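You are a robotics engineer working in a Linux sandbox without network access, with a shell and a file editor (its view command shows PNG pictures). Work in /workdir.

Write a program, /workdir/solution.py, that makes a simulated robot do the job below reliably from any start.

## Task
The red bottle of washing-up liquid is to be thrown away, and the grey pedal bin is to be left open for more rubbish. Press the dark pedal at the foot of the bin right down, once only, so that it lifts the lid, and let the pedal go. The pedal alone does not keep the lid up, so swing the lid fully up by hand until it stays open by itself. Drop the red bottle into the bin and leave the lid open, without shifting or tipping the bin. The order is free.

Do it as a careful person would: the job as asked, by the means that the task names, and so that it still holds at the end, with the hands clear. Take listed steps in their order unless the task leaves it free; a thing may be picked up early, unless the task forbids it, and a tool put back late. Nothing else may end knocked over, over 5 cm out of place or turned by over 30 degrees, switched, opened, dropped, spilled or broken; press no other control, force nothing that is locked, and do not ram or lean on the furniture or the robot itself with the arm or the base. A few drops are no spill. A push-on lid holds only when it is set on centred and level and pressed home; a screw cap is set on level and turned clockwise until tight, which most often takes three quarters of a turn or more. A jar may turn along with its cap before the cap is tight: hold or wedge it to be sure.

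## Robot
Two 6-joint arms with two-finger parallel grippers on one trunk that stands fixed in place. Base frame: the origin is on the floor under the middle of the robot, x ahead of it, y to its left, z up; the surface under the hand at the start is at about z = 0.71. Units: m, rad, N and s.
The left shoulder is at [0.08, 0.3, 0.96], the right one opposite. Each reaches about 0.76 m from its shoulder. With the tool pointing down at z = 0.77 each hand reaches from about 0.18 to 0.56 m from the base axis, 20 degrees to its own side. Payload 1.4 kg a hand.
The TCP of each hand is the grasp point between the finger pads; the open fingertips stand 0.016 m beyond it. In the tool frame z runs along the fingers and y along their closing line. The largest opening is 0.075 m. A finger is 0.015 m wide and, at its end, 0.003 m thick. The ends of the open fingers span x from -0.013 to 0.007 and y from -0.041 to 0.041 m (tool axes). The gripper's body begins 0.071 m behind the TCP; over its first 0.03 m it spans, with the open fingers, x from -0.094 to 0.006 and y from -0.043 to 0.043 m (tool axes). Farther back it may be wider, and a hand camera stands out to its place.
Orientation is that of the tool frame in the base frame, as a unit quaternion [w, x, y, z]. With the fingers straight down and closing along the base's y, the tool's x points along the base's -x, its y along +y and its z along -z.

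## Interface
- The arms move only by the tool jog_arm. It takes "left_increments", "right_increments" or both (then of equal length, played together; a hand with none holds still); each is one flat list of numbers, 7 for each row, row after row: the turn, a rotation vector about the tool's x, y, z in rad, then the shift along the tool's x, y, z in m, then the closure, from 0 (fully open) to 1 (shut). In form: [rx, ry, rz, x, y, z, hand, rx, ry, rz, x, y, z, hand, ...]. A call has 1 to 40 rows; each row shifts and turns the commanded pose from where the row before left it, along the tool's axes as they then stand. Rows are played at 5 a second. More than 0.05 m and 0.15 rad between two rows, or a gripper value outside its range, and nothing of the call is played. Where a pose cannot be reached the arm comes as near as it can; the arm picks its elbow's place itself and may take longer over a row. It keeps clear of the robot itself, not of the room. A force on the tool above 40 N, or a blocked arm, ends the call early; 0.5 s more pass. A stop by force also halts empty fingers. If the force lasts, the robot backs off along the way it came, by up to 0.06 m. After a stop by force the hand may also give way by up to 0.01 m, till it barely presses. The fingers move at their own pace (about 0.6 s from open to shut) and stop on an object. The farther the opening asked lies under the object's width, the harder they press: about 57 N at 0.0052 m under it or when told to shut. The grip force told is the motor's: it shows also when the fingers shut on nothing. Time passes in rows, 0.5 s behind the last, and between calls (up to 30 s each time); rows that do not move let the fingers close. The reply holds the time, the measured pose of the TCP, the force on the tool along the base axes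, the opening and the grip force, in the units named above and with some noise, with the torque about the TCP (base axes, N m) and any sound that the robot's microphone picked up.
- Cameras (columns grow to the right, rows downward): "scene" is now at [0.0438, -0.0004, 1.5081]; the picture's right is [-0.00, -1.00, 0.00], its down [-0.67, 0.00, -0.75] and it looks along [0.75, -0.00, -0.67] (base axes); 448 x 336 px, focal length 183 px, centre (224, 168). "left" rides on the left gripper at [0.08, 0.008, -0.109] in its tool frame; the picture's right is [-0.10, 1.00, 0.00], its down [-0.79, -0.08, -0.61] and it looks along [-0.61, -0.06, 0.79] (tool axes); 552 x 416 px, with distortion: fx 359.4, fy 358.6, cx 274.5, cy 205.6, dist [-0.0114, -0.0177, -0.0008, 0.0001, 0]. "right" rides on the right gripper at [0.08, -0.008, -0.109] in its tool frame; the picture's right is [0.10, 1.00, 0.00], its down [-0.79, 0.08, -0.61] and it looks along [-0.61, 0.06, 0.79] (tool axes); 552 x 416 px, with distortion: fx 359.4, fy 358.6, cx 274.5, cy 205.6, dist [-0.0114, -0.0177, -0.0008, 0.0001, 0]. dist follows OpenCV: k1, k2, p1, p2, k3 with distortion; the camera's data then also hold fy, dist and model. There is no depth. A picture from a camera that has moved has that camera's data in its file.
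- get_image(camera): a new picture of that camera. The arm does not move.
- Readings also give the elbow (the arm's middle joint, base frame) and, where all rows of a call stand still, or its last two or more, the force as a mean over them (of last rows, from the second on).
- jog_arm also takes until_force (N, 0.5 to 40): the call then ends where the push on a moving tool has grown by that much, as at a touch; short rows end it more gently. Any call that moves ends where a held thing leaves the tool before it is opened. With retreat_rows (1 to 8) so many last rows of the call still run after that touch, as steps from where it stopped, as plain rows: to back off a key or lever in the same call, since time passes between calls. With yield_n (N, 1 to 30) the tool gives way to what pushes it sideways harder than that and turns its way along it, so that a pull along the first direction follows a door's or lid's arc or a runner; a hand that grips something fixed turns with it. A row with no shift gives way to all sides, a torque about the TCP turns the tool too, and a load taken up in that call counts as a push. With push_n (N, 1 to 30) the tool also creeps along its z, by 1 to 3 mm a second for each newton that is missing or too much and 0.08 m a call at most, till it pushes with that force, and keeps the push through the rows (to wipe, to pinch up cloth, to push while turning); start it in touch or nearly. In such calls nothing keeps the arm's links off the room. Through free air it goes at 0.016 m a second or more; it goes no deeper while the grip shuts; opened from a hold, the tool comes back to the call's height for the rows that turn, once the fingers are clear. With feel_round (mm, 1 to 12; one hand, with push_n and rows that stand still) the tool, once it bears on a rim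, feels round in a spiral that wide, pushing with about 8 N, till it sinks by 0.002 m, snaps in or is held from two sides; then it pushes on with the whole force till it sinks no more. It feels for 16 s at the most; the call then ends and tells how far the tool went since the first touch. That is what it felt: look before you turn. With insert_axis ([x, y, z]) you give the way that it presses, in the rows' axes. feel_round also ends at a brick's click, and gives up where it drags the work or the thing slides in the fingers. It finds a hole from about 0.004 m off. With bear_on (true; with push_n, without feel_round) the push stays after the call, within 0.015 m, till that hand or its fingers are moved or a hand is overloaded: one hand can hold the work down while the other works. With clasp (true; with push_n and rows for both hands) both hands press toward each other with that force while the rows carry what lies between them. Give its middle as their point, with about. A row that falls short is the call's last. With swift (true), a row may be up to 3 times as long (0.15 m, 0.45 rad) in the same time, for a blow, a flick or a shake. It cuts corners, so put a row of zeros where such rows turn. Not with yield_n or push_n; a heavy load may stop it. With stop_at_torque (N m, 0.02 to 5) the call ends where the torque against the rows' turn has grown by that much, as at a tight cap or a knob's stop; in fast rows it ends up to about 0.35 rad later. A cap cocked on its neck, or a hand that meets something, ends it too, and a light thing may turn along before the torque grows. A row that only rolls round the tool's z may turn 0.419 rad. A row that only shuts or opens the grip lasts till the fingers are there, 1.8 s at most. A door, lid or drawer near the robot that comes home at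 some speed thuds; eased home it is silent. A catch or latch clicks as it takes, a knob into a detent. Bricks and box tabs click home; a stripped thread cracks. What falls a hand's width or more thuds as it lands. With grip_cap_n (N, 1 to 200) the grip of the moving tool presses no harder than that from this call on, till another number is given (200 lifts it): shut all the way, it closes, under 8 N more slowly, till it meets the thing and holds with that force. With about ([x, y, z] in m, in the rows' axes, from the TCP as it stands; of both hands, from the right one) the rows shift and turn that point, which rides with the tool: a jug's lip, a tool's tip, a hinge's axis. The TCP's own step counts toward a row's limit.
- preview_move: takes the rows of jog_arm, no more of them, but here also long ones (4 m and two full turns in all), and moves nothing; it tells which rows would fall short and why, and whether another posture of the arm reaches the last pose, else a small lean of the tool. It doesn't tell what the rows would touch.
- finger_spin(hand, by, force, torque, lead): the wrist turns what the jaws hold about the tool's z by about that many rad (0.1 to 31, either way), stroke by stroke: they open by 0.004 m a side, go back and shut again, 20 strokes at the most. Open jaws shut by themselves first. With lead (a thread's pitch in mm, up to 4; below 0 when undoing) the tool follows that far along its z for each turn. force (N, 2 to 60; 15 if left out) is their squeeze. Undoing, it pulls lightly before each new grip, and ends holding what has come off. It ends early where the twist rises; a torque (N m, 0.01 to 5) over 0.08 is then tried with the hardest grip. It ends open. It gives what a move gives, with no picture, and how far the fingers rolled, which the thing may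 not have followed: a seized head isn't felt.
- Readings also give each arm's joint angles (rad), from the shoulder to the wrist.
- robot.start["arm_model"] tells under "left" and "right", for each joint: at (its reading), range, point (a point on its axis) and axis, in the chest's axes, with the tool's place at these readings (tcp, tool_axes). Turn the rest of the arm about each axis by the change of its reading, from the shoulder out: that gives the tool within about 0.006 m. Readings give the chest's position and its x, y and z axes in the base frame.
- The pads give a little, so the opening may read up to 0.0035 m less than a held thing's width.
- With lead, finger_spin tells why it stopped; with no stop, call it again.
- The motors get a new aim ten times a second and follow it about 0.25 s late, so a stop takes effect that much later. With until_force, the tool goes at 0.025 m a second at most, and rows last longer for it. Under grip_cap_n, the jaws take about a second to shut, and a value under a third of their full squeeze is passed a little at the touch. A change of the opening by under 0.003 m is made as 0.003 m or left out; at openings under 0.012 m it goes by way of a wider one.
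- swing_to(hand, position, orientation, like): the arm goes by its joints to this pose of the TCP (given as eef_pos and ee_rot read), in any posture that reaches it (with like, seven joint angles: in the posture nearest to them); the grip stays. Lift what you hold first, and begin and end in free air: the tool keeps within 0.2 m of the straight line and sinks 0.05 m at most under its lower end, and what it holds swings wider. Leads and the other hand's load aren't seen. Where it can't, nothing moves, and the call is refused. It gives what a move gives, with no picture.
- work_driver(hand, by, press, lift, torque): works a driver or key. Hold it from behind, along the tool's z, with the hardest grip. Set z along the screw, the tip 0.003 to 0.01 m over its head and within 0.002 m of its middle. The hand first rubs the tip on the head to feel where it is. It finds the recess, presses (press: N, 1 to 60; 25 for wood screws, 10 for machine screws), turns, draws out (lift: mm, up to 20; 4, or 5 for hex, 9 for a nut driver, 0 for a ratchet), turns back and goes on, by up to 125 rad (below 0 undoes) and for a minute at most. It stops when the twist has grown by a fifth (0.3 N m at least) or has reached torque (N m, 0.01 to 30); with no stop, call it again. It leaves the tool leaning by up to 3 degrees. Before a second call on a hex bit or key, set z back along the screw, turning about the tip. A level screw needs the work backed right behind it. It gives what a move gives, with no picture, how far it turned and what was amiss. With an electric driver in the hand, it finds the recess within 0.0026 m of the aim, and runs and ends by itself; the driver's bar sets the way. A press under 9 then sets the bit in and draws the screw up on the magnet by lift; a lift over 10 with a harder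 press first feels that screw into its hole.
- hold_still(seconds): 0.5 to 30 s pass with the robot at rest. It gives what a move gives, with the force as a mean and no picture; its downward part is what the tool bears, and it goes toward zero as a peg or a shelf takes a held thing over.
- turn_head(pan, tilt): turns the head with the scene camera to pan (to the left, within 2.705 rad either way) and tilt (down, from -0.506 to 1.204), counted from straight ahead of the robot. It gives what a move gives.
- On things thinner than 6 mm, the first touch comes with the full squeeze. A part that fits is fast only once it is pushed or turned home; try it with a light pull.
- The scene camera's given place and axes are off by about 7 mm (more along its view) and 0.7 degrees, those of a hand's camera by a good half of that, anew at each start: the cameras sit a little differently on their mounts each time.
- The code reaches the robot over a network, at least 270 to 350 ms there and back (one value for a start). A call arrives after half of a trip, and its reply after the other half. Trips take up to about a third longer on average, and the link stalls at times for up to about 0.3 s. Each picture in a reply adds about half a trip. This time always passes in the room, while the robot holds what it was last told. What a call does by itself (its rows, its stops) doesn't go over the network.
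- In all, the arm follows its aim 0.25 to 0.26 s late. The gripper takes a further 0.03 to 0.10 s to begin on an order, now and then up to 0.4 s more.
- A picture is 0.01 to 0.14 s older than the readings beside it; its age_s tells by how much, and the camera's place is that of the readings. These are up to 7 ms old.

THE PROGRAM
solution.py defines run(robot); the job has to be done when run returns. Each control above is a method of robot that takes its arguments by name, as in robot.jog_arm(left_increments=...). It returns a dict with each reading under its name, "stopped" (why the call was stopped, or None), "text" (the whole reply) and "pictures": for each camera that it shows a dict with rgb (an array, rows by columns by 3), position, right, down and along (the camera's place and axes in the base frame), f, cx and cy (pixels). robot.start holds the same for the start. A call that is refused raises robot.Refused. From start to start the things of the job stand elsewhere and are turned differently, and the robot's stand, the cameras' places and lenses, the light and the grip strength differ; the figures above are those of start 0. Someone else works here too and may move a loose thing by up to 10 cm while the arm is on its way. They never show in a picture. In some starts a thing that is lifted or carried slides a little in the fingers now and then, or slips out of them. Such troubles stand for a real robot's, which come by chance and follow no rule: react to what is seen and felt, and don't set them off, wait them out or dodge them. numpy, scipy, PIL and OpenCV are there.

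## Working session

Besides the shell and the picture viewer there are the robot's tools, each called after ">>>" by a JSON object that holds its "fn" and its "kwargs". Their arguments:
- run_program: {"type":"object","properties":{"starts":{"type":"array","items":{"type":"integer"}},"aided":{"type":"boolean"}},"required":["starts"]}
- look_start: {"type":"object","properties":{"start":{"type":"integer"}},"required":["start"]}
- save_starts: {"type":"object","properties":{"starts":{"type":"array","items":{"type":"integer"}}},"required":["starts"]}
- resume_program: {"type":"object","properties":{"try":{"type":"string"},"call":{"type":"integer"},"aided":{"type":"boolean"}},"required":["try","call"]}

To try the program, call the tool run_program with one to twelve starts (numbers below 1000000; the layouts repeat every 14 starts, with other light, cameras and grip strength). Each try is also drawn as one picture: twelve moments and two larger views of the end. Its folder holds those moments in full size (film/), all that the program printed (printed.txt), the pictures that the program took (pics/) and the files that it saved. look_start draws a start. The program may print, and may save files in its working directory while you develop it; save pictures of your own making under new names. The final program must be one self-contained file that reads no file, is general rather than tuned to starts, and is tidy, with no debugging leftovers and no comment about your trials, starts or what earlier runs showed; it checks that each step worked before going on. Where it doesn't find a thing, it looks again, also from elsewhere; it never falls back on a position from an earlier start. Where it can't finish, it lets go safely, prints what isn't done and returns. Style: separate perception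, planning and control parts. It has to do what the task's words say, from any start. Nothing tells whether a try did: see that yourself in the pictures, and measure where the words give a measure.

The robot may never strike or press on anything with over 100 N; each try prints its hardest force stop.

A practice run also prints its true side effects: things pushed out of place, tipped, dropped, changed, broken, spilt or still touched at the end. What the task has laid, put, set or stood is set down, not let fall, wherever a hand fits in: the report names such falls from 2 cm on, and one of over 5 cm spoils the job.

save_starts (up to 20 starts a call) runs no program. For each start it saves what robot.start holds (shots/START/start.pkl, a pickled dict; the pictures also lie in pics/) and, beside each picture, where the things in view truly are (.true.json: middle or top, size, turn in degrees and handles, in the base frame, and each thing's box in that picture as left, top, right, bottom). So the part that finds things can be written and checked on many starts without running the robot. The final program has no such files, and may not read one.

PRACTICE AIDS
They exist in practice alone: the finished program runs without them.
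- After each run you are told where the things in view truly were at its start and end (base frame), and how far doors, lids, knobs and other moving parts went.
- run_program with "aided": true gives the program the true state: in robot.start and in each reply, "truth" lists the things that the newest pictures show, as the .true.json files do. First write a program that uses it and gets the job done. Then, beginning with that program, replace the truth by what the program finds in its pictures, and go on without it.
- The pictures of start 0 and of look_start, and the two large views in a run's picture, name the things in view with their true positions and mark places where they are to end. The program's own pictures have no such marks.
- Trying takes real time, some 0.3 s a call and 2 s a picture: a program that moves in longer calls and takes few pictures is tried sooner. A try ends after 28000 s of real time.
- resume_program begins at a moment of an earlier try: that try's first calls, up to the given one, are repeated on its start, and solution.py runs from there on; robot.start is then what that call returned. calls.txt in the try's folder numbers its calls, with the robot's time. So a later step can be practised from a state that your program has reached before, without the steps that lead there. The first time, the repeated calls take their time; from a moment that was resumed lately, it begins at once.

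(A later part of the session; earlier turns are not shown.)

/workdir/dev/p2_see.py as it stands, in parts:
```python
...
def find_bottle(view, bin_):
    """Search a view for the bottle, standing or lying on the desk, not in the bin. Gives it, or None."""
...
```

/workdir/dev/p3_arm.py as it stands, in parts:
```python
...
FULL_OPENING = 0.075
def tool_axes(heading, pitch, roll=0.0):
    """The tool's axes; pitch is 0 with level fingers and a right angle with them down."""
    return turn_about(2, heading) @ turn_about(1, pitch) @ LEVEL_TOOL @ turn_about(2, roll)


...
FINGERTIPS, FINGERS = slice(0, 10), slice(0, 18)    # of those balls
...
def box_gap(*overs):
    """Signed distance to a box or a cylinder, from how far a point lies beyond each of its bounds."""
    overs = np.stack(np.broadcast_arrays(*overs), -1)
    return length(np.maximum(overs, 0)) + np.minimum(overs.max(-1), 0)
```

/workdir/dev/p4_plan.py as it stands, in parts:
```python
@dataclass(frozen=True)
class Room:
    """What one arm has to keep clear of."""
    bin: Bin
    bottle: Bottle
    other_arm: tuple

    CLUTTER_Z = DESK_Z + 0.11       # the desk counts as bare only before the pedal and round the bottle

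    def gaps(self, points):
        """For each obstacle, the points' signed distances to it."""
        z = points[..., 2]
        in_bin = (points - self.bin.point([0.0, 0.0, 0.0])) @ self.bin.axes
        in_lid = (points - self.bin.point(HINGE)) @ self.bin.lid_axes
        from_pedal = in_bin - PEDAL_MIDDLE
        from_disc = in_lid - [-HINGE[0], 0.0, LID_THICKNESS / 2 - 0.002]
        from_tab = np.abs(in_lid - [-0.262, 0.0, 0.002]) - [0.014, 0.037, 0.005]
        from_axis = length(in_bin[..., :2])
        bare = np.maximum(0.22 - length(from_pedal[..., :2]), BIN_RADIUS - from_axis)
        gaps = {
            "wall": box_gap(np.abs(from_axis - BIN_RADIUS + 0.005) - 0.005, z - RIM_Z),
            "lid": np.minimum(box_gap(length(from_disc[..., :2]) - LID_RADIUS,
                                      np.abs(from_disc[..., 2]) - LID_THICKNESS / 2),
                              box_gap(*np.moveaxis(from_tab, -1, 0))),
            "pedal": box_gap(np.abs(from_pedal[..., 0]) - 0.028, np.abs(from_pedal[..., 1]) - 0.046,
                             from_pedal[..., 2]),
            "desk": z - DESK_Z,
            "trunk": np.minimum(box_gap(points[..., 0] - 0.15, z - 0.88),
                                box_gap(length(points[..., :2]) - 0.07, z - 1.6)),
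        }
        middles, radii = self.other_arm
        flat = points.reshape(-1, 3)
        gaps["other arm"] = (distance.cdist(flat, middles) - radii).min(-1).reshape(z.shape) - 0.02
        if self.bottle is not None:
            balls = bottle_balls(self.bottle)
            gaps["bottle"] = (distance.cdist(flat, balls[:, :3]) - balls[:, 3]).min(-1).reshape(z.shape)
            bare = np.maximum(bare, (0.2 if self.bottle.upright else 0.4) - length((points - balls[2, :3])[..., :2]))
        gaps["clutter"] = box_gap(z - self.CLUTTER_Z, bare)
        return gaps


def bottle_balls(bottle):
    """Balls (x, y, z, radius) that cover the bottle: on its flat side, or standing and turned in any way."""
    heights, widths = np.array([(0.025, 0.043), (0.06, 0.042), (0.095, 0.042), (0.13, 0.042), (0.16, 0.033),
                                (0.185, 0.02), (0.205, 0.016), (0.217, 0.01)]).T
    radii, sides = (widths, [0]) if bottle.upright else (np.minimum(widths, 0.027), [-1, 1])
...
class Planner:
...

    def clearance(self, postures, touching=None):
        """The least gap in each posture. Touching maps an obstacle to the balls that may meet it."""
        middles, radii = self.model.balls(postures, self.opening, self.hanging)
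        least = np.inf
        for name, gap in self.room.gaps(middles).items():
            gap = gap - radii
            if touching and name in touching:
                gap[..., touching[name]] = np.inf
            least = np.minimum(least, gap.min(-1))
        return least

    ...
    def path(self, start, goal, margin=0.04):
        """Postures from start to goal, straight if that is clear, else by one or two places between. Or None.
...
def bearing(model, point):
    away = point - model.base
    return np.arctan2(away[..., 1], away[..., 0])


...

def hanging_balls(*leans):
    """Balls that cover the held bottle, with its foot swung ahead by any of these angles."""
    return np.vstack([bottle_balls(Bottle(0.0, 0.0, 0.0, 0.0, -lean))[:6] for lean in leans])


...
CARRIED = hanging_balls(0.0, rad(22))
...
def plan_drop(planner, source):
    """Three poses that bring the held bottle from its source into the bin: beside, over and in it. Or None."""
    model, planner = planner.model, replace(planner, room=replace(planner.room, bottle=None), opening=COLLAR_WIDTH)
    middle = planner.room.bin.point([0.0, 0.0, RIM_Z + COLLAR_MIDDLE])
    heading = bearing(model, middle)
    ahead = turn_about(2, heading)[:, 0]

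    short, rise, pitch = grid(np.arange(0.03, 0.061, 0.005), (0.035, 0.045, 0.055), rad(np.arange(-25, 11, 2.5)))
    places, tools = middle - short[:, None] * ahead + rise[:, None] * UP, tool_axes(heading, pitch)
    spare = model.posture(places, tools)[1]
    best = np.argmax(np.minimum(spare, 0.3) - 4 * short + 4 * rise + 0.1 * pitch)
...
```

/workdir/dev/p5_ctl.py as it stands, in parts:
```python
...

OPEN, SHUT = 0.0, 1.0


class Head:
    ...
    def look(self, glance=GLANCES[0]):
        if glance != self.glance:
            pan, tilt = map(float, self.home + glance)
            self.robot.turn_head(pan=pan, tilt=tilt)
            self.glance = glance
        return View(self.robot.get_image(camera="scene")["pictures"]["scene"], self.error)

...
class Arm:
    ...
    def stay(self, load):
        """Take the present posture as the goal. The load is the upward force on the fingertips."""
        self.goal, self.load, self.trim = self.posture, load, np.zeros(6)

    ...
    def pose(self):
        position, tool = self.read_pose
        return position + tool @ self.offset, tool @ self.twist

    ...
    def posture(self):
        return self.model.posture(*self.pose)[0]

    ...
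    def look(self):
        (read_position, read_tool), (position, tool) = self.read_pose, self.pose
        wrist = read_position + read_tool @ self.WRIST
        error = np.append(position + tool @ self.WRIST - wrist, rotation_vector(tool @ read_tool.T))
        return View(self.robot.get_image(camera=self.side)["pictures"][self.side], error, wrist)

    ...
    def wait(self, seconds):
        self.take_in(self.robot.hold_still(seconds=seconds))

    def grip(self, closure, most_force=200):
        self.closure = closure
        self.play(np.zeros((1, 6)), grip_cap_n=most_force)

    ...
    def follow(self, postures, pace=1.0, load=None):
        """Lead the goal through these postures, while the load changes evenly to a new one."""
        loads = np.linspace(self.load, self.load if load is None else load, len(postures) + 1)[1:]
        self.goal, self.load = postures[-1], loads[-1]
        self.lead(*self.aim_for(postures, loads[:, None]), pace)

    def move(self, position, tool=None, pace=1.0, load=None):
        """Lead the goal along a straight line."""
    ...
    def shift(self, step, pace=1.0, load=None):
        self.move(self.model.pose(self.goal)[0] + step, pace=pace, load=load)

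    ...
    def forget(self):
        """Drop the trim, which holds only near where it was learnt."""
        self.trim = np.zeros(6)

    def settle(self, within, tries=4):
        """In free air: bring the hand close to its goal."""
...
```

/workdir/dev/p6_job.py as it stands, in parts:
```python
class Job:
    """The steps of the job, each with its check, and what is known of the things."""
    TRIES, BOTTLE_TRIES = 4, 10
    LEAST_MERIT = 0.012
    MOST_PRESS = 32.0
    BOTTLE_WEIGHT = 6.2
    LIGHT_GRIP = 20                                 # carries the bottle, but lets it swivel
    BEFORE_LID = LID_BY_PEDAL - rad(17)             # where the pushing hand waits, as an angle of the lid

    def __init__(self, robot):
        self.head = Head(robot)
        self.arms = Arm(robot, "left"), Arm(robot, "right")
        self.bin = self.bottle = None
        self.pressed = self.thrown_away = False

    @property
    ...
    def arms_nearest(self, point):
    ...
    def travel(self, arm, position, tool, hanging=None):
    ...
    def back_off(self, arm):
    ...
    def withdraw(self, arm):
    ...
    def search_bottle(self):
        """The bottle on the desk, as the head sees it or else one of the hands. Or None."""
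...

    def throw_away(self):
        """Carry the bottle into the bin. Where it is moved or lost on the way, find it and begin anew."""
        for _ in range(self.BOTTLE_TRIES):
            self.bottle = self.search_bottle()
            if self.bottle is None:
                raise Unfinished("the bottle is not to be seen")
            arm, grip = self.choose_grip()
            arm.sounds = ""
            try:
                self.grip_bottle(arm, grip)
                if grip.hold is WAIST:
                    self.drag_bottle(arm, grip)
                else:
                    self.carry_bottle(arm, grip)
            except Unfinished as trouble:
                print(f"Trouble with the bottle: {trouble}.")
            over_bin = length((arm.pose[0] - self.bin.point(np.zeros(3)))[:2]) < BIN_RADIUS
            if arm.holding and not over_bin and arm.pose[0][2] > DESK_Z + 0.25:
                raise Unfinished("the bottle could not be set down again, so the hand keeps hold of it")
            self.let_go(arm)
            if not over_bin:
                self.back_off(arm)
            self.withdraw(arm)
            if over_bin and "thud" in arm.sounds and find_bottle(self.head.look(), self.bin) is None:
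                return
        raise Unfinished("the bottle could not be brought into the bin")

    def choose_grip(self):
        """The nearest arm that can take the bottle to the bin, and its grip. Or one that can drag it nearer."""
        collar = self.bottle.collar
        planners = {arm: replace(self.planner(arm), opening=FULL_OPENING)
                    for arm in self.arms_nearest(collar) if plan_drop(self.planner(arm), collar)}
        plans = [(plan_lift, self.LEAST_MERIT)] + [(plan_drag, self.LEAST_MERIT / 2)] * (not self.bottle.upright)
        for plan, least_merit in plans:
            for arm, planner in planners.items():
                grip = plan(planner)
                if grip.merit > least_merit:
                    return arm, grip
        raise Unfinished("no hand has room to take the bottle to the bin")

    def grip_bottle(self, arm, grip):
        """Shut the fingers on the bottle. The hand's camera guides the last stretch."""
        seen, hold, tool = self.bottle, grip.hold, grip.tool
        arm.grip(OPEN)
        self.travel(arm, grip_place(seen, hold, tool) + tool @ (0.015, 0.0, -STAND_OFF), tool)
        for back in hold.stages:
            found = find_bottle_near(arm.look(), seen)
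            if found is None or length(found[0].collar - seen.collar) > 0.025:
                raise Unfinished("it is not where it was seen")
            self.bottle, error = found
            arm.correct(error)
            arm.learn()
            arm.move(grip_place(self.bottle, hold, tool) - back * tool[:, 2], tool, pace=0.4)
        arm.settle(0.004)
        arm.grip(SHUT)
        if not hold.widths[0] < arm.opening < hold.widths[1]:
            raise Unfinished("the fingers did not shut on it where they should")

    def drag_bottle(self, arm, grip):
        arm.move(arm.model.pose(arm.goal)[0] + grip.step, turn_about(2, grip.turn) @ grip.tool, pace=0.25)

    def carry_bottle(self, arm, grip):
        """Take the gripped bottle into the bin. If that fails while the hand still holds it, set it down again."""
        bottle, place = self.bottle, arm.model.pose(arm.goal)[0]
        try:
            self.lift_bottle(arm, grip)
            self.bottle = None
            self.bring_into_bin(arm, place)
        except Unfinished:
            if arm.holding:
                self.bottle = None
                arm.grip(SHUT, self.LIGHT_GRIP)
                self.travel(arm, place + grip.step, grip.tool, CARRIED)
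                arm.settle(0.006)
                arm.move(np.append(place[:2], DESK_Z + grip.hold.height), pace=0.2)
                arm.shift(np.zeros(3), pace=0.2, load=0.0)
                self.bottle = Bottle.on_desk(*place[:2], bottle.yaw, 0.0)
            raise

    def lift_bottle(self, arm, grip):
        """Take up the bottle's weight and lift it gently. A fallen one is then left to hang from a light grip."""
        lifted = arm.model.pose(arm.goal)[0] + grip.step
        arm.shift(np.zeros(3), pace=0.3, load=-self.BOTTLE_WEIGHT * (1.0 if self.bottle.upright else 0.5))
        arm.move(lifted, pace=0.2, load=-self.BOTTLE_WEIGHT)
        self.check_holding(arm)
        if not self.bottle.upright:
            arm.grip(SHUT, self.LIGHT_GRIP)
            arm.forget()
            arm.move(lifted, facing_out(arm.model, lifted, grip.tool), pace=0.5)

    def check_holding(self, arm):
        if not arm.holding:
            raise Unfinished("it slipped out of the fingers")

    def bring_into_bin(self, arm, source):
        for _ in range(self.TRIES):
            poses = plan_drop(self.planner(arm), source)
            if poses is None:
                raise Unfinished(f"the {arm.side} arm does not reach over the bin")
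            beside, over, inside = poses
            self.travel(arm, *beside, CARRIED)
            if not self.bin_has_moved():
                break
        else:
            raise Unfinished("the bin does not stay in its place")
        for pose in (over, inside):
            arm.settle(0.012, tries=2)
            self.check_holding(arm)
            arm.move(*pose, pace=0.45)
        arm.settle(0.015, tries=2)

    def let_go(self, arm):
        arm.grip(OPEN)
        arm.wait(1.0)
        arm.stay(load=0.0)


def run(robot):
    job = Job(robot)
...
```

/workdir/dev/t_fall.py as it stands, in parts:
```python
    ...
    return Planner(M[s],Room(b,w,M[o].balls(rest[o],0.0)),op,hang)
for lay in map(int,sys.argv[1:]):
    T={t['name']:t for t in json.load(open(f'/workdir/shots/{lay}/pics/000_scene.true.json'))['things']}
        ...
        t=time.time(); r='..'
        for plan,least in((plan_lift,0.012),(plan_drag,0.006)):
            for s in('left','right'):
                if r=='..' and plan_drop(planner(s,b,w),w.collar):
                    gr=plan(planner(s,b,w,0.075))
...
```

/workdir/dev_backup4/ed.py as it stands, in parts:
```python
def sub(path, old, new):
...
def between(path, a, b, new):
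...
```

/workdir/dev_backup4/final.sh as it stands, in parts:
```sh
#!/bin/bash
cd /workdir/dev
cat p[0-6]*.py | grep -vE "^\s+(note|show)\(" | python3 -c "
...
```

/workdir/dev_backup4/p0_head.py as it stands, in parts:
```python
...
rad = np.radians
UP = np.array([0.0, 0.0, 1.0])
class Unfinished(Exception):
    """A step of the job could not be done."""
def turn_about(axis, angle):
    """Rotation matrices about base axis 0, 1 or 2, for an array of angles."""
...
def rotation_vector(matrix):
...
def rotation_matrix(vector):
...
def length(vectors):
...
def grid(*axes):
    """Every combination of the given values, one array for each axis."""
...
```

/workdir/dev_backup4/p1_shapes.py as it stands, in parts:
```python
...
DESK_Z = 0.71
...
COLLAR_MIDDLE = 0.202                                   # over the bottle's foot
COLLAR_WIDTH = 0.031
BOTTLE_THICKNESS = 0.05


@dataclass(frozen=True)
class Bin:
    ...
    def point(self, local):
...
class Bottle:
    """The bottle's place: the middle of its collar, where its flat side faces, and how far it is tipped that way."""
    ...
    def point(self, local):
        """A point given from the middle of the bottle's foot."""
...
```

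```bash
cd /workdir; rm -rf dev_backup5; cp -r dev dev_backup5; cat > /tmp/e.py <<'EOF'
import sys; sys.path.insert(0,'/workdir/dev')
from ed import *
A,P,C,J,S,H=('/workdir/dev/'+n for n in('p3_arm.py','p4_plan.py','p5_ctl.py','p6_job.py','p2_see.py','p1_shapes.py'))
sub(P,'''    def clearance(self, postures''','''    def with_bottle(self, bottle):
        return replace(self, room=replace(self.room, bottle=bottle))

    def clearance(self, postures''')
sub(P,'''        gaps["clutter"] = box_gap(z - self.CLUTTER_Z, bare)
        return gaps
''','''        gaps["clutter"] = box_gap(z - self.CLUTTER_Z, bare)
        return gaps

    def overhang(self, point):
        """How far a point lies beyond the part of the desk, round the bin, that is trusted to bear the bottle."""
        ahead, aside, _ = (point - self.bin.point(np.zeros(3))) @ self.bin.axes
        return max(-0.245 - ahead, abs(aside) - 0.38, 0.0)
''')
between(P,'@dataclass(frozen=True)\nclass Hold:','def hanging_balls(','''@dataclass(frozen=True)
class Hold:
    """A place to grip the bottle."""
    height: float       # from its foot
    depth: float        # how far behind the TCP it is to lie in the fingers
    widths: tuple       # the least and the most that the shut fingers may read there
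    stages: tuple       # how far short of it the hand stops after each of its looks


# A standing bottle is carried by its neck. A fallen one is first stood up by its cap, which can swivel between
# the fingertips. The body is too wide to drop out of the open fingers, so the waist serves only for dragging.
NECK = Hold(0.196, 0.004, (0.023, 0.039), (0.06, 0.03, 0.0, 0.0))
CAP = replace(NECK, height=0.204, depth=-0.004)
WAIST = Hold(0.075, 0.0, (0.06, 0.08), (0.07, 0.05, 0.0))
AT_BOTTLE = {"bottle": FINGERS, "desk": FINGERS}
STAND_OFF = 0.10


@dataclass(frozen=True)
class Grip:
    """A hold, the tool's axes at first and at last, the step that the bottle is to make, and their merit."""
    hold: Hold
    tool: np.ndarray
    last_tool: np.ndarray
    step: np.ndarray
    merit: float


def grip_place(bottle, hold, tools):
    """The hand's place at a hold, with the fingertips clear of the desk."""
    place = bottle.point(hold.height * UP) + tools @ (0.003, 0.0, hold.depth)
    return place + np.maximum(DESK_Z + 0.025 - place[..., 2:], 0) * UP


def plan_grip(planner, hold, step, turn=0.0):
    """A grip with the closing line level and square to the bottle, for a step and a turn about the vertical."""
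    bottle = planner.room.bottle
    if bottle.upright:
        swing, pitch = grid(rad(np.arange(-60, 61, 5)), rad(np.arange(0, 61, 5)))
        tools = tool_axes(bearing(planner.model, bottle.collar) + swing, pitch)
        awkward = 0.01 * np.abs(pitch - rad(10)) + 0.015 * np.abs(swing)
    else:
        side, pitch = grid((0.0, np.pi), rad(np.arange(40, 111, 5)))
        tools = tool_axes(bottle.yaw + side, pitch)
        awkward = 0.01 * np.abs(pitch - rad(70))
    places, last_tools = grip_place(bottle, hold, tools), turn_about(2, turn) @ tools
    merit = np.min([planner.merit(places - STAND_OFF * tools[..., 2], tools, AT_BOTTLE),
                    planner.merit(places, tools, AT_BOTTLE),
                    planner.merit(places + step, last_tools, {**AT_BOTTLE, "bottle": slice(None)})], 0)
    best = np.argmax(np.minimum(merit, 0.035) - awkward)
    return Grip(hold, tools[best], last_tools[best], step, merit[best])


def plan_lift(planner):
    """A grip that lifts the standing bottle clear of the desk."""
    return plan_grip(planner, NECK, 0.075 * UP)


def raised(bottle, step, share):
    """A fallen bottle on its way up. It turns about the edge of its foot, which first slides by the step."""
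    tilt = bottle.tilt * (1 - share)
    slid = min(COLLAR_MIDDLE * (np.sin(bottle.tilt) - np.sin(tilt)) / max(length(step), 1e-6), 1.0)
    edge_to_collar = replace(bottle, tilt=tilt).axes @ (COLLAR_MIDDLE * UP - FOOT_EDGE)
    return Bottle(*(bottle.point(FOOT_EDGE) + slid * step + edge_to_collar), bottle.yaw, tilt)


def plan_raise(planner):
    """A grip on the cap that stands a fallen bottle up. The hand turns along with it as far as it can."""
    bottle = planner.room.bottle
    grip = plan_grip(planner, CAP, 0.03 * UP)
    if grip.merit < 0:
        return grip
    turns, lying_along = rad(np.arange(-30, 91, 10)), turn_about(2, bottle.yaw)
    options = []
    for slide in np.arange(0.0, 0.121, 0.03):
        step, merit = slide * lying_along[:, 0], grip.merit
        for share in (0.25, 0.5, 0.75, 1.0):
            rising = raised(bottle, step, share)
            tools = rotation_matrix(-share * turns[:, None] * lying_along[:, 1]) @ grip.tool
            merit = np.minimum(merit, planner.with_bottle(rising).merit(grip_place(rising, CAP, tools), tools, AT_BOTTLE))
        merit = np.minimum(merit, plan_lift(planner.with_bottle(rising)).merit)
        worth = np.minimum(merit, 0.02) + 0.003 * turns - 0.02 * slide - 0.1 * planner.room.overhang(rising.collar)
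        best = np.argmax(worth)
        options.append((worth[best], replace(grip, last_tool=tools[best], step=step, merit=merit[best])))
    return max(options, key=lambda option: option[0])[1]


def raising_poses(bottle, grip):
    """The hand's places and axes while it stands the bottle up."""
    shares = np.linspace(0.05, 1.0, 20)
    tools = grip.tool @ rotation_matrix(shares[:, None] * rotation_vector(grip.tool.T @ grip.last_tool))
    places = [grip_place(raised(bottle, grip.step, share), CAP, tool) for share, tool in zip(shares, tools)]
    return np.array(places), tools


def dragged(bottle, step, turn):
    """The bottle after its waist has made a step and a turn about the vertical."""
    waist = bottle.point(WAIST.height * UP)
    return Bottle(*(waist + step + turn_about(2, turn) @ (bottle.collar - waist)), bottle.yaw + turn, bottle.tilt)


def may_drag(room, step, turn):
    """Whether the bottle stays off the bin on the way, and ends with its weight on the desk."""
    if room.overhang(room.bottle.point(WAIST.height * UP) + step) > 0:
        return False
    balls = np.vstack([bottle_balls(dragged(room.bottle, share * step, share * turn)) for share in (0.4, 0.7, 1.0)])
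    gaps = room.gaps(balls[:, :3])
    return np.all(np.minimum(gaps["wall"], gaps["pedal"]) > balls[:, 3])


def plan_drag(planner):
    """A grip on the waist for the least drag that lays a fallen bottle where it can be stood up."""
    bottle = planner.room.bottle
    best = plan_grip(planner, WAIST, np.zeros(3))
    if best.merit < 0:
        return best
    best = replace(best, merit=0.0)
    inward = bearing(planner.model, bottle.collar) + np.pi
    drags = product(np.arange(0.04, 0.3, 0.04), rad(np.arange(-120, 121, 15)), rad(np.arange(-90, 91, 15)))
    for way, veer, turn in sorted(drags, key=lambda drag: drag[0] + 0.1 * abs(drag[2])):
        step = way * turn_about(2, inward + veer)[:, 0]
        if may_drag(planner.room, step, turn):
            grip = plan_grip(planner, WAIST, step + 0.01 * UP, turn)
            merit = min(grip.merit, plan_raise(planner.with_bottle(dragged(bottle, step, turn))).merit - 0.005)
            if merit > best.merit:
                best = replace(grip, merit=merit)
            if merit > 0.014:
                break
    return best


''')
sub(P,'''replace(planner, room=replace(planner.room, bottle=None), opening=COLLAR_WIDTH)''','''replace(planner.with_bottle(None), opening=COLLAR_WIDTH)''')
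sub(H,'''BOTTLE_THICKNESS = 0.05
''','''BOTTLE_THICKNESS = 0.05
FOOT_EDGE = np.array([0.025, 0.0, 0.003])               # what the bottle tips about, in its own axes
''')
sub(J,'''    LIGHT_GRIP = 20                                 # carries the bottle, but lets it swivel
''','''    LIGHT_GRIP = 14                                 # bears one end of the bottle, and lets it swivel
''')
between(J,'    def throw_away(self):','    def grip_bottle(','''    def throw_away(self):
        """Carry the bottle into the bin. Where it is moved or lost on the way, find it and begin anew."""
        handlings = {NECK: self.carry_bottle, CAP: self.raise_bottle, WAIST: self.drag_bottle}
        for _ in range(self.BOTTLE_TRIES):
            self.bottle = self.search_bottle()
            if self.bottle is None:
                raise Unfinished("the bottle is not to be seen")
            arm, grip = self.choose_grip()
            in_bin = False
            try:
                self.grip_bottle(arm, grip)
                handlings[grip.hold](arm, grip)
                in_bin = grip.hold is NECK
            except Unfinished as trouble:
                if arm.holding and arm.pose[0][2] > DESK_Z + 0.25:
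                    raise
                print(f"Trouble with the bottle: {trouble}.")
            landed = self.let_go(arm)
            if not in_bin:
                self.back_off(arm)
            self.withdraw(arm)
            if in_bin and landed and find_bottle(self.head.look(), self.bin) is None:
                return
        raise Unfinished("the bottle could not be brought into the bin")

    def choose_grip(self):
        """The nearest arm that can do the next thing with the bottle, and its grip."""
        planners = {arm: replace(self.planner(arm), opening=FULL_OPENING)
                    for arm in self.arms_nearest(self.bottle.collar)}
        if self.bottle.upright:
            planners = {arm: planner for arm, planner in planners.items() if plan_drop(planner, self.bottle.collar)}
        for plan in (plan_lift,) if self.bottle.upright else (plan_raise, plan_drag):
            for arm, planner in planners.items():
                grip = plan(planner)
                if grip.merit > self.LEAST_MERIT / (2 if grip.hold is WAIST else 1):
                    return arm, grip
        raise Unfinished("no hand has room to take the bottle to the bin")

''')
sub(J,'''        arm.grip(SHUT)
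        if not hold.widths''','''        arm.grip(SHUT, self.LIGHT_GRIP if hold is CAP else FULL_GRIP)
        if not hold.widths''')
between(J,'    def drag_bottle(','    def check_holding(','''    def drag_bottle(self, arm, grip):
        arm.move(arm.model.pose(arm.goal)[0] + grip.step, grip.last_tool, pace=0.25)

    def raise_bottle(self, arm, grip):
        """Stand the fallen bottle up, with its foot on the desk all the way."""
        arm.shift(np.zeros(3), pace=0.3, load=-0.4 * self.BOTTLE_WEIGHT)
        arm.forget()
        arm.follow(arm.model.posture(*raising_poses(self.bottle, grip))[0], pace=0.3, load=0.0)
        self.bottle = raised(self.bottle, grip.step, 1.0)

    def carry_bottle(self, arm, grip):
        """Take the gripped bottle into the bin. If that fails while the hand still holds it, set it down again."""
        bottle, place = self.bottle, arm.model.pose(arm.goal)[0]
        try:
            arm.shift(np.zeros(3), pace=0.3, load=-self.BOTTLE_WEIGHT)
            arm.move(place + grip.step, pace=0.2)
            self.check_holding(arm)
            self.bottle = None
            self.bring_into_bin(arm, place)
        except Unfinished:
            if arm.holding:
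                self.bottle = None
                self.travel(arm, place + grip.step, grip.tool, CARRIED)
                arm.settle(0.006)
                arm.move(place, pace=0.2)
                arm.shift(np.zeros(3), pace=0.2, load=0.0)
                self.bottle = bottle
            raise

''')
sub(J,'''        arm.settle(0.015, tries=2)
''','''        arm.settle(0.015, tries=2)
        self.check_holding(arm)
''')
sub(J,'''    def let_go(self, arm):
        arm.grip(OPEN)
        arm.wait(1.0)
        arm.stay(load=0.0)''','''    def let_go(self, arm):
        """Open the hand. Tells whether something was then heard to land."""
        arm.sounds = ""
        arm.grip(OPEN)
        arm.wait(1.0)
        arm.stay(load=0.0)
        return "thud" in arm.sounds''')
sub(C,'''OPEN, SHUT = 0.0, 1.0
''','''OPEN, SHUT = 0.0, 1.0
FULL_GRIP = 200
''')
sub(C,'most_force=200','most_force=FULL_GRIP')
EOF
python3 /tmp/e.py; dev/final.sh; sed -i 's/for plan,least in((plan_lift,0.012)/for plan,least in((plan_raise,0.012)/; s/r=s\[0\].upper() if plan is plan_lift else .*/r=(f"{s[0].upper()}{length(gr.step)*100:.0f}:{pit(gr.tool):.0f}>{pit(gr.last_tool):.0f}" if plan is plan_raise else f"d{length(gr.step)*100:.0f}\/{np.degrees(rotation_vector(gr.last_tool@gr.tool.T)[2]):.0f}")/; s/{x:>8}/{x:>10}/' dev/t_fall.py; sed -i 's/^for lay in/def pit(T): return np.degrees(np.arctan2(-T[2,2],-T[2,0]*-1))\nfor lay in/' dev/t_fall.py; python3 - <<'EOF'
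import re
s=open('/workdir/dev/t_fall.py').read()
s=s.replace("np.arctan2(-T[2,2],-T[2,0]*-1)","np.arctan2(-T[2,2],-T[2,0])").replace(" and plan_drop(planner(s,b,w),w.collar)","")
open('/workdir/dev/t_fall.py','w').write(s)
EOF
(python3 dev/t_fall.py 0 3 5 9 13 > /tmp/f1 & python3 dev/t_fall.py 6 2 1 11 > /tmp/f2; wait); cat /tmp/f1 /tmp/f2
```

```text
0      d12/0       d8/0       d4/0   L0:75>95   L0:70>80   L0:75>75   L0:90>80   L0:75>75       d8/0        bin        bin      d12/0 4s
3         ..         ..         ..         ..         ..   L6:70>40   L6:70>40         ..        bin         ..         ..         .. 0s
5     d24/45       d8/0       d4/0   L3:70>70   L3:70>70   L6:75>75  L12:95>85 L12:95>125        bin        bin        bin        bin 68s
9       d4/0    L0:65>5   L0:75>25   L0:75>75   L0:70>90  L0:105>95       d8/0  L0:105>95   L0:85>75     d4/-30        bin       d4/0 6s
13       d4/0   L0:70>10   L0:75>15        off  L0:70>100  L0:105>95     d4/-30  L0:105>95   L0:75>85     d4/-15       d8/0   L0:65>15 4s
6         ..         ..         ..         ..  L12:70>40   L6:70>40         ..        bin        bin        bin         ..         .. 50s
2       d8/0       d4/0   L3:75>75   L0:70>70   L0:70>70  L3:105>85       d8/0  R3:105>75        bin        bin        bin        bin 5s
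1       d4/0       d4/0   L0:75>15   L0:75>65   L0:70>90  L0:100>90       d4/0  L0:100>90 L0:100>100        bin        bin       d4/0 1s
11      d12/0       d8/0   L6:65>25   L0:75>95   L0:70>80   L0:75>75   L0:95>75   L0:75>75       d8/0        bin        bin      d12/0 6s
```

```bash
cd /workdir && ls && ls dev && wc -l solution.py dev/p*.py && cat dev/mk.sh dev/final.sh
```

```text
__pycache__
dev
dev_backup1
dev_backup2
dev_backup3
dev_backup4
dev_backup5
keep
pics
runs
shots
solution.py
start0
summ.py
dbg.py
e1.py
e2.py
e3.py
e4.py
e5.py
e6.py
ed.py
final.sh
lib0.py
logs.py
mk.sh
mkr.sh
p0_head.py
p1_shapes.py
p2_see.py
p3_arm.py
p4_plan.py
p5_ctl.py
p6_job.py
r_bottle.py
r_hang.py
r_stale.py
r_topple.py
r_topple2.py
sb.sh
sheet.py
sum.sh
t_aim.py
t_bin.py
t_bin2.py
t_bot.py
t_cal.py
t_cal2.py
t_cal3.py
t_cap.py
t_cover.py
t_fall.py
t_flat.py
t_lean.py
t_lean2.py
t_lie.py
t_lie2.py
t_model.py
t_off.py
t_off2.py
t_ped.py
t_peek.py
t_plan.py
t_plan2.py
t_prof.py
t_see.py
t_short.py
t_stiff.py
t_stretch.py
t_txt.py
vis.py
  1455 solution.py
    59 dev/p0_head.py
   102 dev/p1_shapes.py
   264 dev/p2_see.py
   125 dev/p3_arm.py
   357 dev/p4_plan.py
   214 dev/p5_ctl.py
   340 dev/p6_job.py
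  2916 total
#!/bin/bash
cd /workdir/dev; cat p[0-6]*.py dbg.py $1 > ../solution.py; python3 -m py_compile ../solution.py
#!/bin/bash
cd /workdir/dev
cat p[0-6]*.py | grep -vE "^\s+(note|show)\(" | python3 -c "
import sys,re
s=sys.stdin.read()
s=re.sub(r'\n{4,}','\n\n\n',s)
s=re.sub(r'([^\n])\n\n(# -----|@dataclass|class |def )',r'\1\n\n\n\2',s)
s=re.sub(r'(# -----[^\n]*)\n\n\n',r'\1\n\n',s)
sys.stdout.write(s.rstrip()+'\n')" > ../solution.py
python3 -m py_compile ../solution.py
```

```bash
cd /workdir && cat dev/p6_job.py
```

```text
class Job:
    """The steps of the job, each with its check, and what is known of the things."""
    TRIES, BOTTLE_TRIES = 4, 10
    LEAST_MERIT = 0.012
    MOST_PRESS = 32.0
    BOTTLE_WEIGHT = 6.2
    LIGHT_GRIP = 14                                 # bears one end of the bottle, and lets it swivel
    BEFORE_LID = LID_BY_PEDAL - rad(17)             # where the pushing hand waits, as an angle of the lid

    def __init__(self, robot):
        self.head = Head(robot)
        self.arms = Arm(robot, "left"), Arm(robot, "right")
        self.bin = self.bottle = None
        self.pressed = self.thrown_away = False

    @property
    def lid_open(self):
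        return self.bin is not None and self.bin.lid > LID_OPEN - rad(6)

    @property
    def undone(self):
        steps = {"the pedal is not pressed": self.pressed, "the lid is not fully open": self.lid_open,
                 "the bottle is not known to be in the bin": self.thrown_away}
        return [step for step, done in steps.items() if not done]

    def do(self):
        for arm in self.arms:
            arm.closure = SHUT
            arm.move(*rest_pose(arm.model))
        self.survey()
        pusher, presser = self.arms_nearest(self.bin.point(HINGE))

        self.press_pedal(presser)
        self.pressed = True

        # The hand on the pedal also steadies the bin while the lid is pushed to its stop.
        self.swing_lid(pusher)
        self.withdraw(pusher)
        self.release_pedal(presser)
        self.withdraw(presser)
        self.check_lid_open()

        self.throw_away()
        self.thrown_away = True
        self.check_lid_open()

    def stand_down(self):
        """Take both hands off whatever they touch, as far as that can be done."""
        for arm in sorted(self.arms, key=lambda arm: arm.load):
            try:
                if arm.load > 0:
                    self.release_pedal(arm)
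                if self.bin is not None and not arm.holding:
                    self.withdraw(arm)
            except Unfinished as trouble:
                print(f"The {arm.side} arm stays where it is: {trouble}.")

    # Getting about

    def arms_nearest(self, point):
        return sorted(self.arms, key=lambda arm: length(point - arm.model.base))

    def planner(self, arm, hanging=None):
        other, = (each for each in self.arms if each is not arm)
        room = Room(self.bin, self.bottle, other.model.balls(other.posture, other.opening))
        return Planner(arm.model, room, arm.opening, hanging)

    def travel(self, arm, position, tool, hanging=None):
        goal, spare = arm.model.posture(position, tool)
        path = self.planner(arm, hanging).path(arm.goal, goal) if spare > 0 else None
        if path is None:
            raise Unfinished(f"there is no clear way for the {arm.side} arm")
        arm.forget()
        arm.follow(path[1:], pace=1.0 if hanging is None else 0.6)

    def back_off(self, arm):
        arm.forget()
        arm.move(plan_retreat(self.planner(arm), *arm.pose), pace=0.4, load=0.0)

    def withdraw(self, arm):
        self.bottle = find_bottle(self.head.look(), self.bin) or self.bottle
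        self.travel(arm, *rest_pose(arm.model))
        arm.restate_aim()

    # Looking

    def survey(self):
        found = self.head.search(find_bin, 0.0, 0.0)
        if found is None:
            raise Unfinished("the bin is not to be seen")
        self.bin, self.head.error = found
        self.bottle = self.search_bottle()

    def bin_has_moved(self):
        """Whether the bin now stands elsewhere; if so, its new place is taken in."""
        bin_ = self.head.search(find_bin_again, self.bin)
        if bin_ is None:
            raise Unfinished("the bin is not to be seen")
        moved = np.hypot(bin_.x - self.bin.x, bin_.y - self.bin.y) > 0.008
        if moved:
            self.bin = bin_
        return moved

    def search_bottle(self):
        """The bottle on the desk, as the head sees it or else one of the hands. Or None."""
        bottle = self.head.search(find_bottle, self.bin)
        for arm in self.arms:
            bottle = bottle or find_bottle(arm.look(), self.bin)
        return bottle

    def measure_lid(self):
        angle = self.head.search(find_lid, self.bin)
        if angle is None:
            raise Unfinished("the lid is not to be seen")
        self.bin = replace(self.bin, lid=angle)
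        return angle

    def check_lid_open(self):
        self.measure_lid()
        if not self.lid_open:
            raise Unfinished("the lid does not stay open")

    # The pedal and the lid

    def press_pedal(self, arm):
        """Press the pedal right down and keep it there. Once it has clicked, it is not tried again."""
        for _ in range(self.TRIES):
            arm.sounds = ""
            try:
                self.bear_down(arm, self.aim_at_pedal(arm))
                return
            except Unfinished as trouble:
                if "click" in arm.sounds or self.bin.lid > rad(30):
                    raise
                print(f"Beginning anew at the pedal: {trouble}.")
            self.back_off(arm)
            self.withdraw(arm)
            self.survey()
        raise Unfinished("the pedal could not be pressed")

    def aim_at_pedal(self, arm):
        """Bring the shut fingertips just over the pedal. Gives the hand's place at the touch."""
        tool, merit = plan_press(self.planner(arm))
        if merit < self.LEAST_MERIT:
            raise Unfinished("there is no room for the hand at the pedal")
        touch = self.bin.point(PRESS_POINT) - tool @ FINGERTIP

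        # The first sighting only brings the whole pedal into view for the second.
        sightings = 0
        for aside, back in ((0.015, 0.12), (0.015, 0.1), (0.04, 0.14), (-0.01, 0.14), (0.015, 0.11)):
            self.travel(arm, touch + tool @ (aside, 0.0, -back), tool)
            error = find_pedal(arm.look(), self.bin)
            if error is not None:
                arm.correct(error)
                sightings += 1
            if sightings == 2:
                break
        else:
            raise Unfinished("the pedal is not where it was seen")
        if self.bin_has_moved():
            raise Unfinished("the bin is not where it was seen")

        for rise in (0.05, 0.035, 0.02):
            arm.move(touch + rise * UP, tool, pace=0.3)
            arm.learn()
        return touch

    def bear_down(self, arm, touch):
        """Follow the pedal down in short steps, pressing harder only where it stalls, till it has lifted the lid."""
        load, stalls = 0.0, 0
        while load < self.MOST_PRESS:
            height = arm.pose[0][2]
            arm.move(np.append(touch[:2], height - 0.004), pace=0.15, load=load)
            stalled = height - arm.pose[0][2] < 0.002
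            load, stalls = load + 1.5 * stalled, (stalls + 1) * stalled
            if stalls == 3:
                stalls = 0
                if self.measure_lid() > LID_BY_PEDAL - rad(4):
                    return
                if self.bin.lid < rad(5) and height < touch[2] - 0.8 * PEDAL_TRAVEL:
                    raise Unfinished("the fingers are not on the pedal")
        raise Unfinished("the pedal does not go down")

    def swing_lid(self, arm):
        """Push the lid up from below, each time only by what it is seen to lack, so as not to tip the bin."""
        spot, tool, merit = plan_push(self.planner(arm))
        if merit < self.LEAST_MERIT:
            raise Unfinished("there is no room for the hand under the lid")

        def at(angle):
            return replace(self.bin, lid=angle).lid_point(spot) - tool @ FINGERTIP

        self.travel(arm, at(self.BEFORE_LID), tool)
        reach = LID_OPEN - rad(11)
        for _ in range(self.TRIES + 2):
            before = self.bin.lid
            arm.move(at(reach - rad(8)), pace=0.4)
            arm.move(at(reach), pace=0.15)
            arm.move(at(self.BEFORE_LID), pace=0.3)
            lack = LID_OPEN - self.measure_lid()
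            at_its_stop = lack < rad(5) and self.bin.lid < before + rad(0.5)
            if lack < rad(2) or at_its_stop:
                return
            reach += min(lack - rad(1), rad(13))
        raise Unfinished("the lid does not swing up")

    def release_pedal(self, arm):
        """Let the pedal go briskly, so that it springs all the way back."""
        arm.forget()
        arm.shift(0.08 * UP, load=0.0)
        if arm.tip[2] < PEDAL_MIDDLE[2] + 0.01:
            raise Unfinished("the hand did not come off the pedal")

    # The bottle

    def throw_away(self):
        """Carry the bottle into the bin. Where it is moved or lost on the way, find it and begin anew."""
        handlings = {NECK: self.carry_bottle, CAP: self.raise_bottle, WAIST: self.drag_bottle}
        for _ in range(self.BOTTLE_TRIES):
            self.bottle = self.search_bottle()
            if self.bottle is None:
                raise Unfinished("the bottle is not to be seen")
            arm, grip = self.choose_grip()
            in_bin = False
            try:
                self.grip_bottle(arm, grip)
                handlings[grip.hold](arm, grip)
                in_bin = grip.hold is NECK
            except Unfinished as trouble:
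                if arm.holding and arm.pose[0][2] > DESK_Z + 0.25:
                    raise
                print(f"Trouble with the bottle: {trouble}.")
            landed = self.let_go(arm)
            if not in_bin:
                self.back_off(arm)
            self.withdraw(arm)
            if in_bin and landed and find_bottle(self.head.look(), self.bin) is None:
                return
        raise Unfinished("the bottle could not be brought into the bin")

    def choose_grip(self):
        """The nearest arm that can do the next thing with the bottle, and its grip."""
        planners = {arm: replace(self.planner(arm), opening=FULL_OPENING)
                    for arm in self.arms_nearest(self.bottle.collar)}
        if self.bottle.upright:
            planners = {arm: planner for arm, planner in planners.items() if plan_drop(planner, self.bottle.collar)}
        for plan in (plan_lift,) if self.bottle.upright else (plan_raise, plan_drag):
            for arm, planner in planners.items():
                grip = plan(planner)
                if grip.merit > self.LEAST_MERIT / (2 if grip.hold is WAIST else 1):
                    return arm, grip
        raise Unfinished("no hand has room to take the bottle to the bin")

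    def grip_bottle(self, arm, grip):
        """Shut the fingers on the bottle. The hand's camera guides the last stretch."""
        seen, hold, tool = self.bottle, grip.hold, grip.tool
        arm.grip(OPEN)
        self.travel(arm, grip_place(seen, hold, tool) + tool @ (0.015, 0.0, -STAND_OFF), tool)
        for back in hold.stages:
            found = find_bottle_near(arm.look(), seen)
            if found is None or length(found[0].collar - seen.collar) > 0.025:
                raise Unfinished("it is not where it was seen")
            self.bottle, error = found
            arm.correct(error)
            arm.learn()
            arm.move(grip_place(self.bottle, hold, tool) - back * tool[:, 2], tool, pace=0.4)
        arm.settle(0.004)
        arm.grip(SHUT, self.LIGHT_GRIP if hold is CAP else FULL_GRIP)
        if not hold.widths[0] < arm.opening < hold.widths[1]:
            raise Unfinished("the fingers did not shut on it where they should")

    def drag_bottle(self, arm, grip):
        arm.move(arm.model.pose(arm.goal)[0] + grip.step, grip.last_tool, pace=0.25)

    def raise_bottle(self, arm, grip):
        """Stand the fallen bottle up, with its foot on the desk all the way."""
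        arm.shift(np.zeros(3), pace=0.3, load=-0.4 * self.BOTTLE_WEIGHT)
        arm.forget()
        arm.follow(arm.model.posture(*raising_poses(self.bottle, grip))[0], pace=0.3, load=0.0)
        self.bottle = raised(self.bottle, grip.step, 1.0)

    def carry_bottle(self, arm, grip):
        """Take the gripped bottle into the bin. If that fails while the hand still holds it, set it down again."""
        bottle, place = self.bottle, arm.model.pose(arm.goal)[0]
        try:
            arm.shift(np.zeros(3), pace=0.3, load=-self.BOTTLE_WEIGHT)
            arm.move(place + grip.step, pace=0.2)
            self.check_holding(arm)
            self.bottle = None
            self.bring_into_bin(arm, place)
        except Unfinished:
            if arm.holding:
                self.bottle = None
                self.travel(arm, place + grip.step, grip.tool, CARRIED)
                arm.settle(0.006)
                arm.move(place, pace=0.2)
                arm.shift(np.zeros(3), pace=0.2, load=0.0)
                self.bottle = bottle
            raise

    def check_holding(self, arm):
        if not arm.holding:
            raise Unfinished("it slipped out of the fingers")

    def bring_into_bin(self, arm, source):
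        for _ in range(self.TRIES):
            poses = plan_drop(self.planner(arm), source)
            if poses is None:
                raise Unfinished(f"the {arm.side} arm does not reach over the bin")
            beside, over, inside = poses
            self.travel(arm, *beside, CARRIED)
            if not self.bin_has_moved():
                break
        else:
            raise Unfinished("the bin does not stay in its place")
        for pose in (over, inside):
            arm.settle(0.012, tries=2)
            self.check_holding(arm)
            arm.move(*pose, pace=0.45)
        arm.settle(0.015, tries=2)
        self.check_holding(arm)

    def let_go(self, arm):
        """Open the hand. Tells whether something was then heard to land."""
        arm.sounds = ""
        arm.grip(OPEN)
        arm.wait(1.0)
        arm.stay(load=0.0)
        return "thud" in arm.sounds


def run(robot):
    job = Job(robot)
    try:
        job.do()
    except (Unfinished, robot.Refused) as trouble:
        job.stand_down()
        print(f"Not done: {', '.join(job.undone) or 'the last check'}. The reason: {trouble}.")
    else:
        print("The bottle is in the bin and the lid stands open.")
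```

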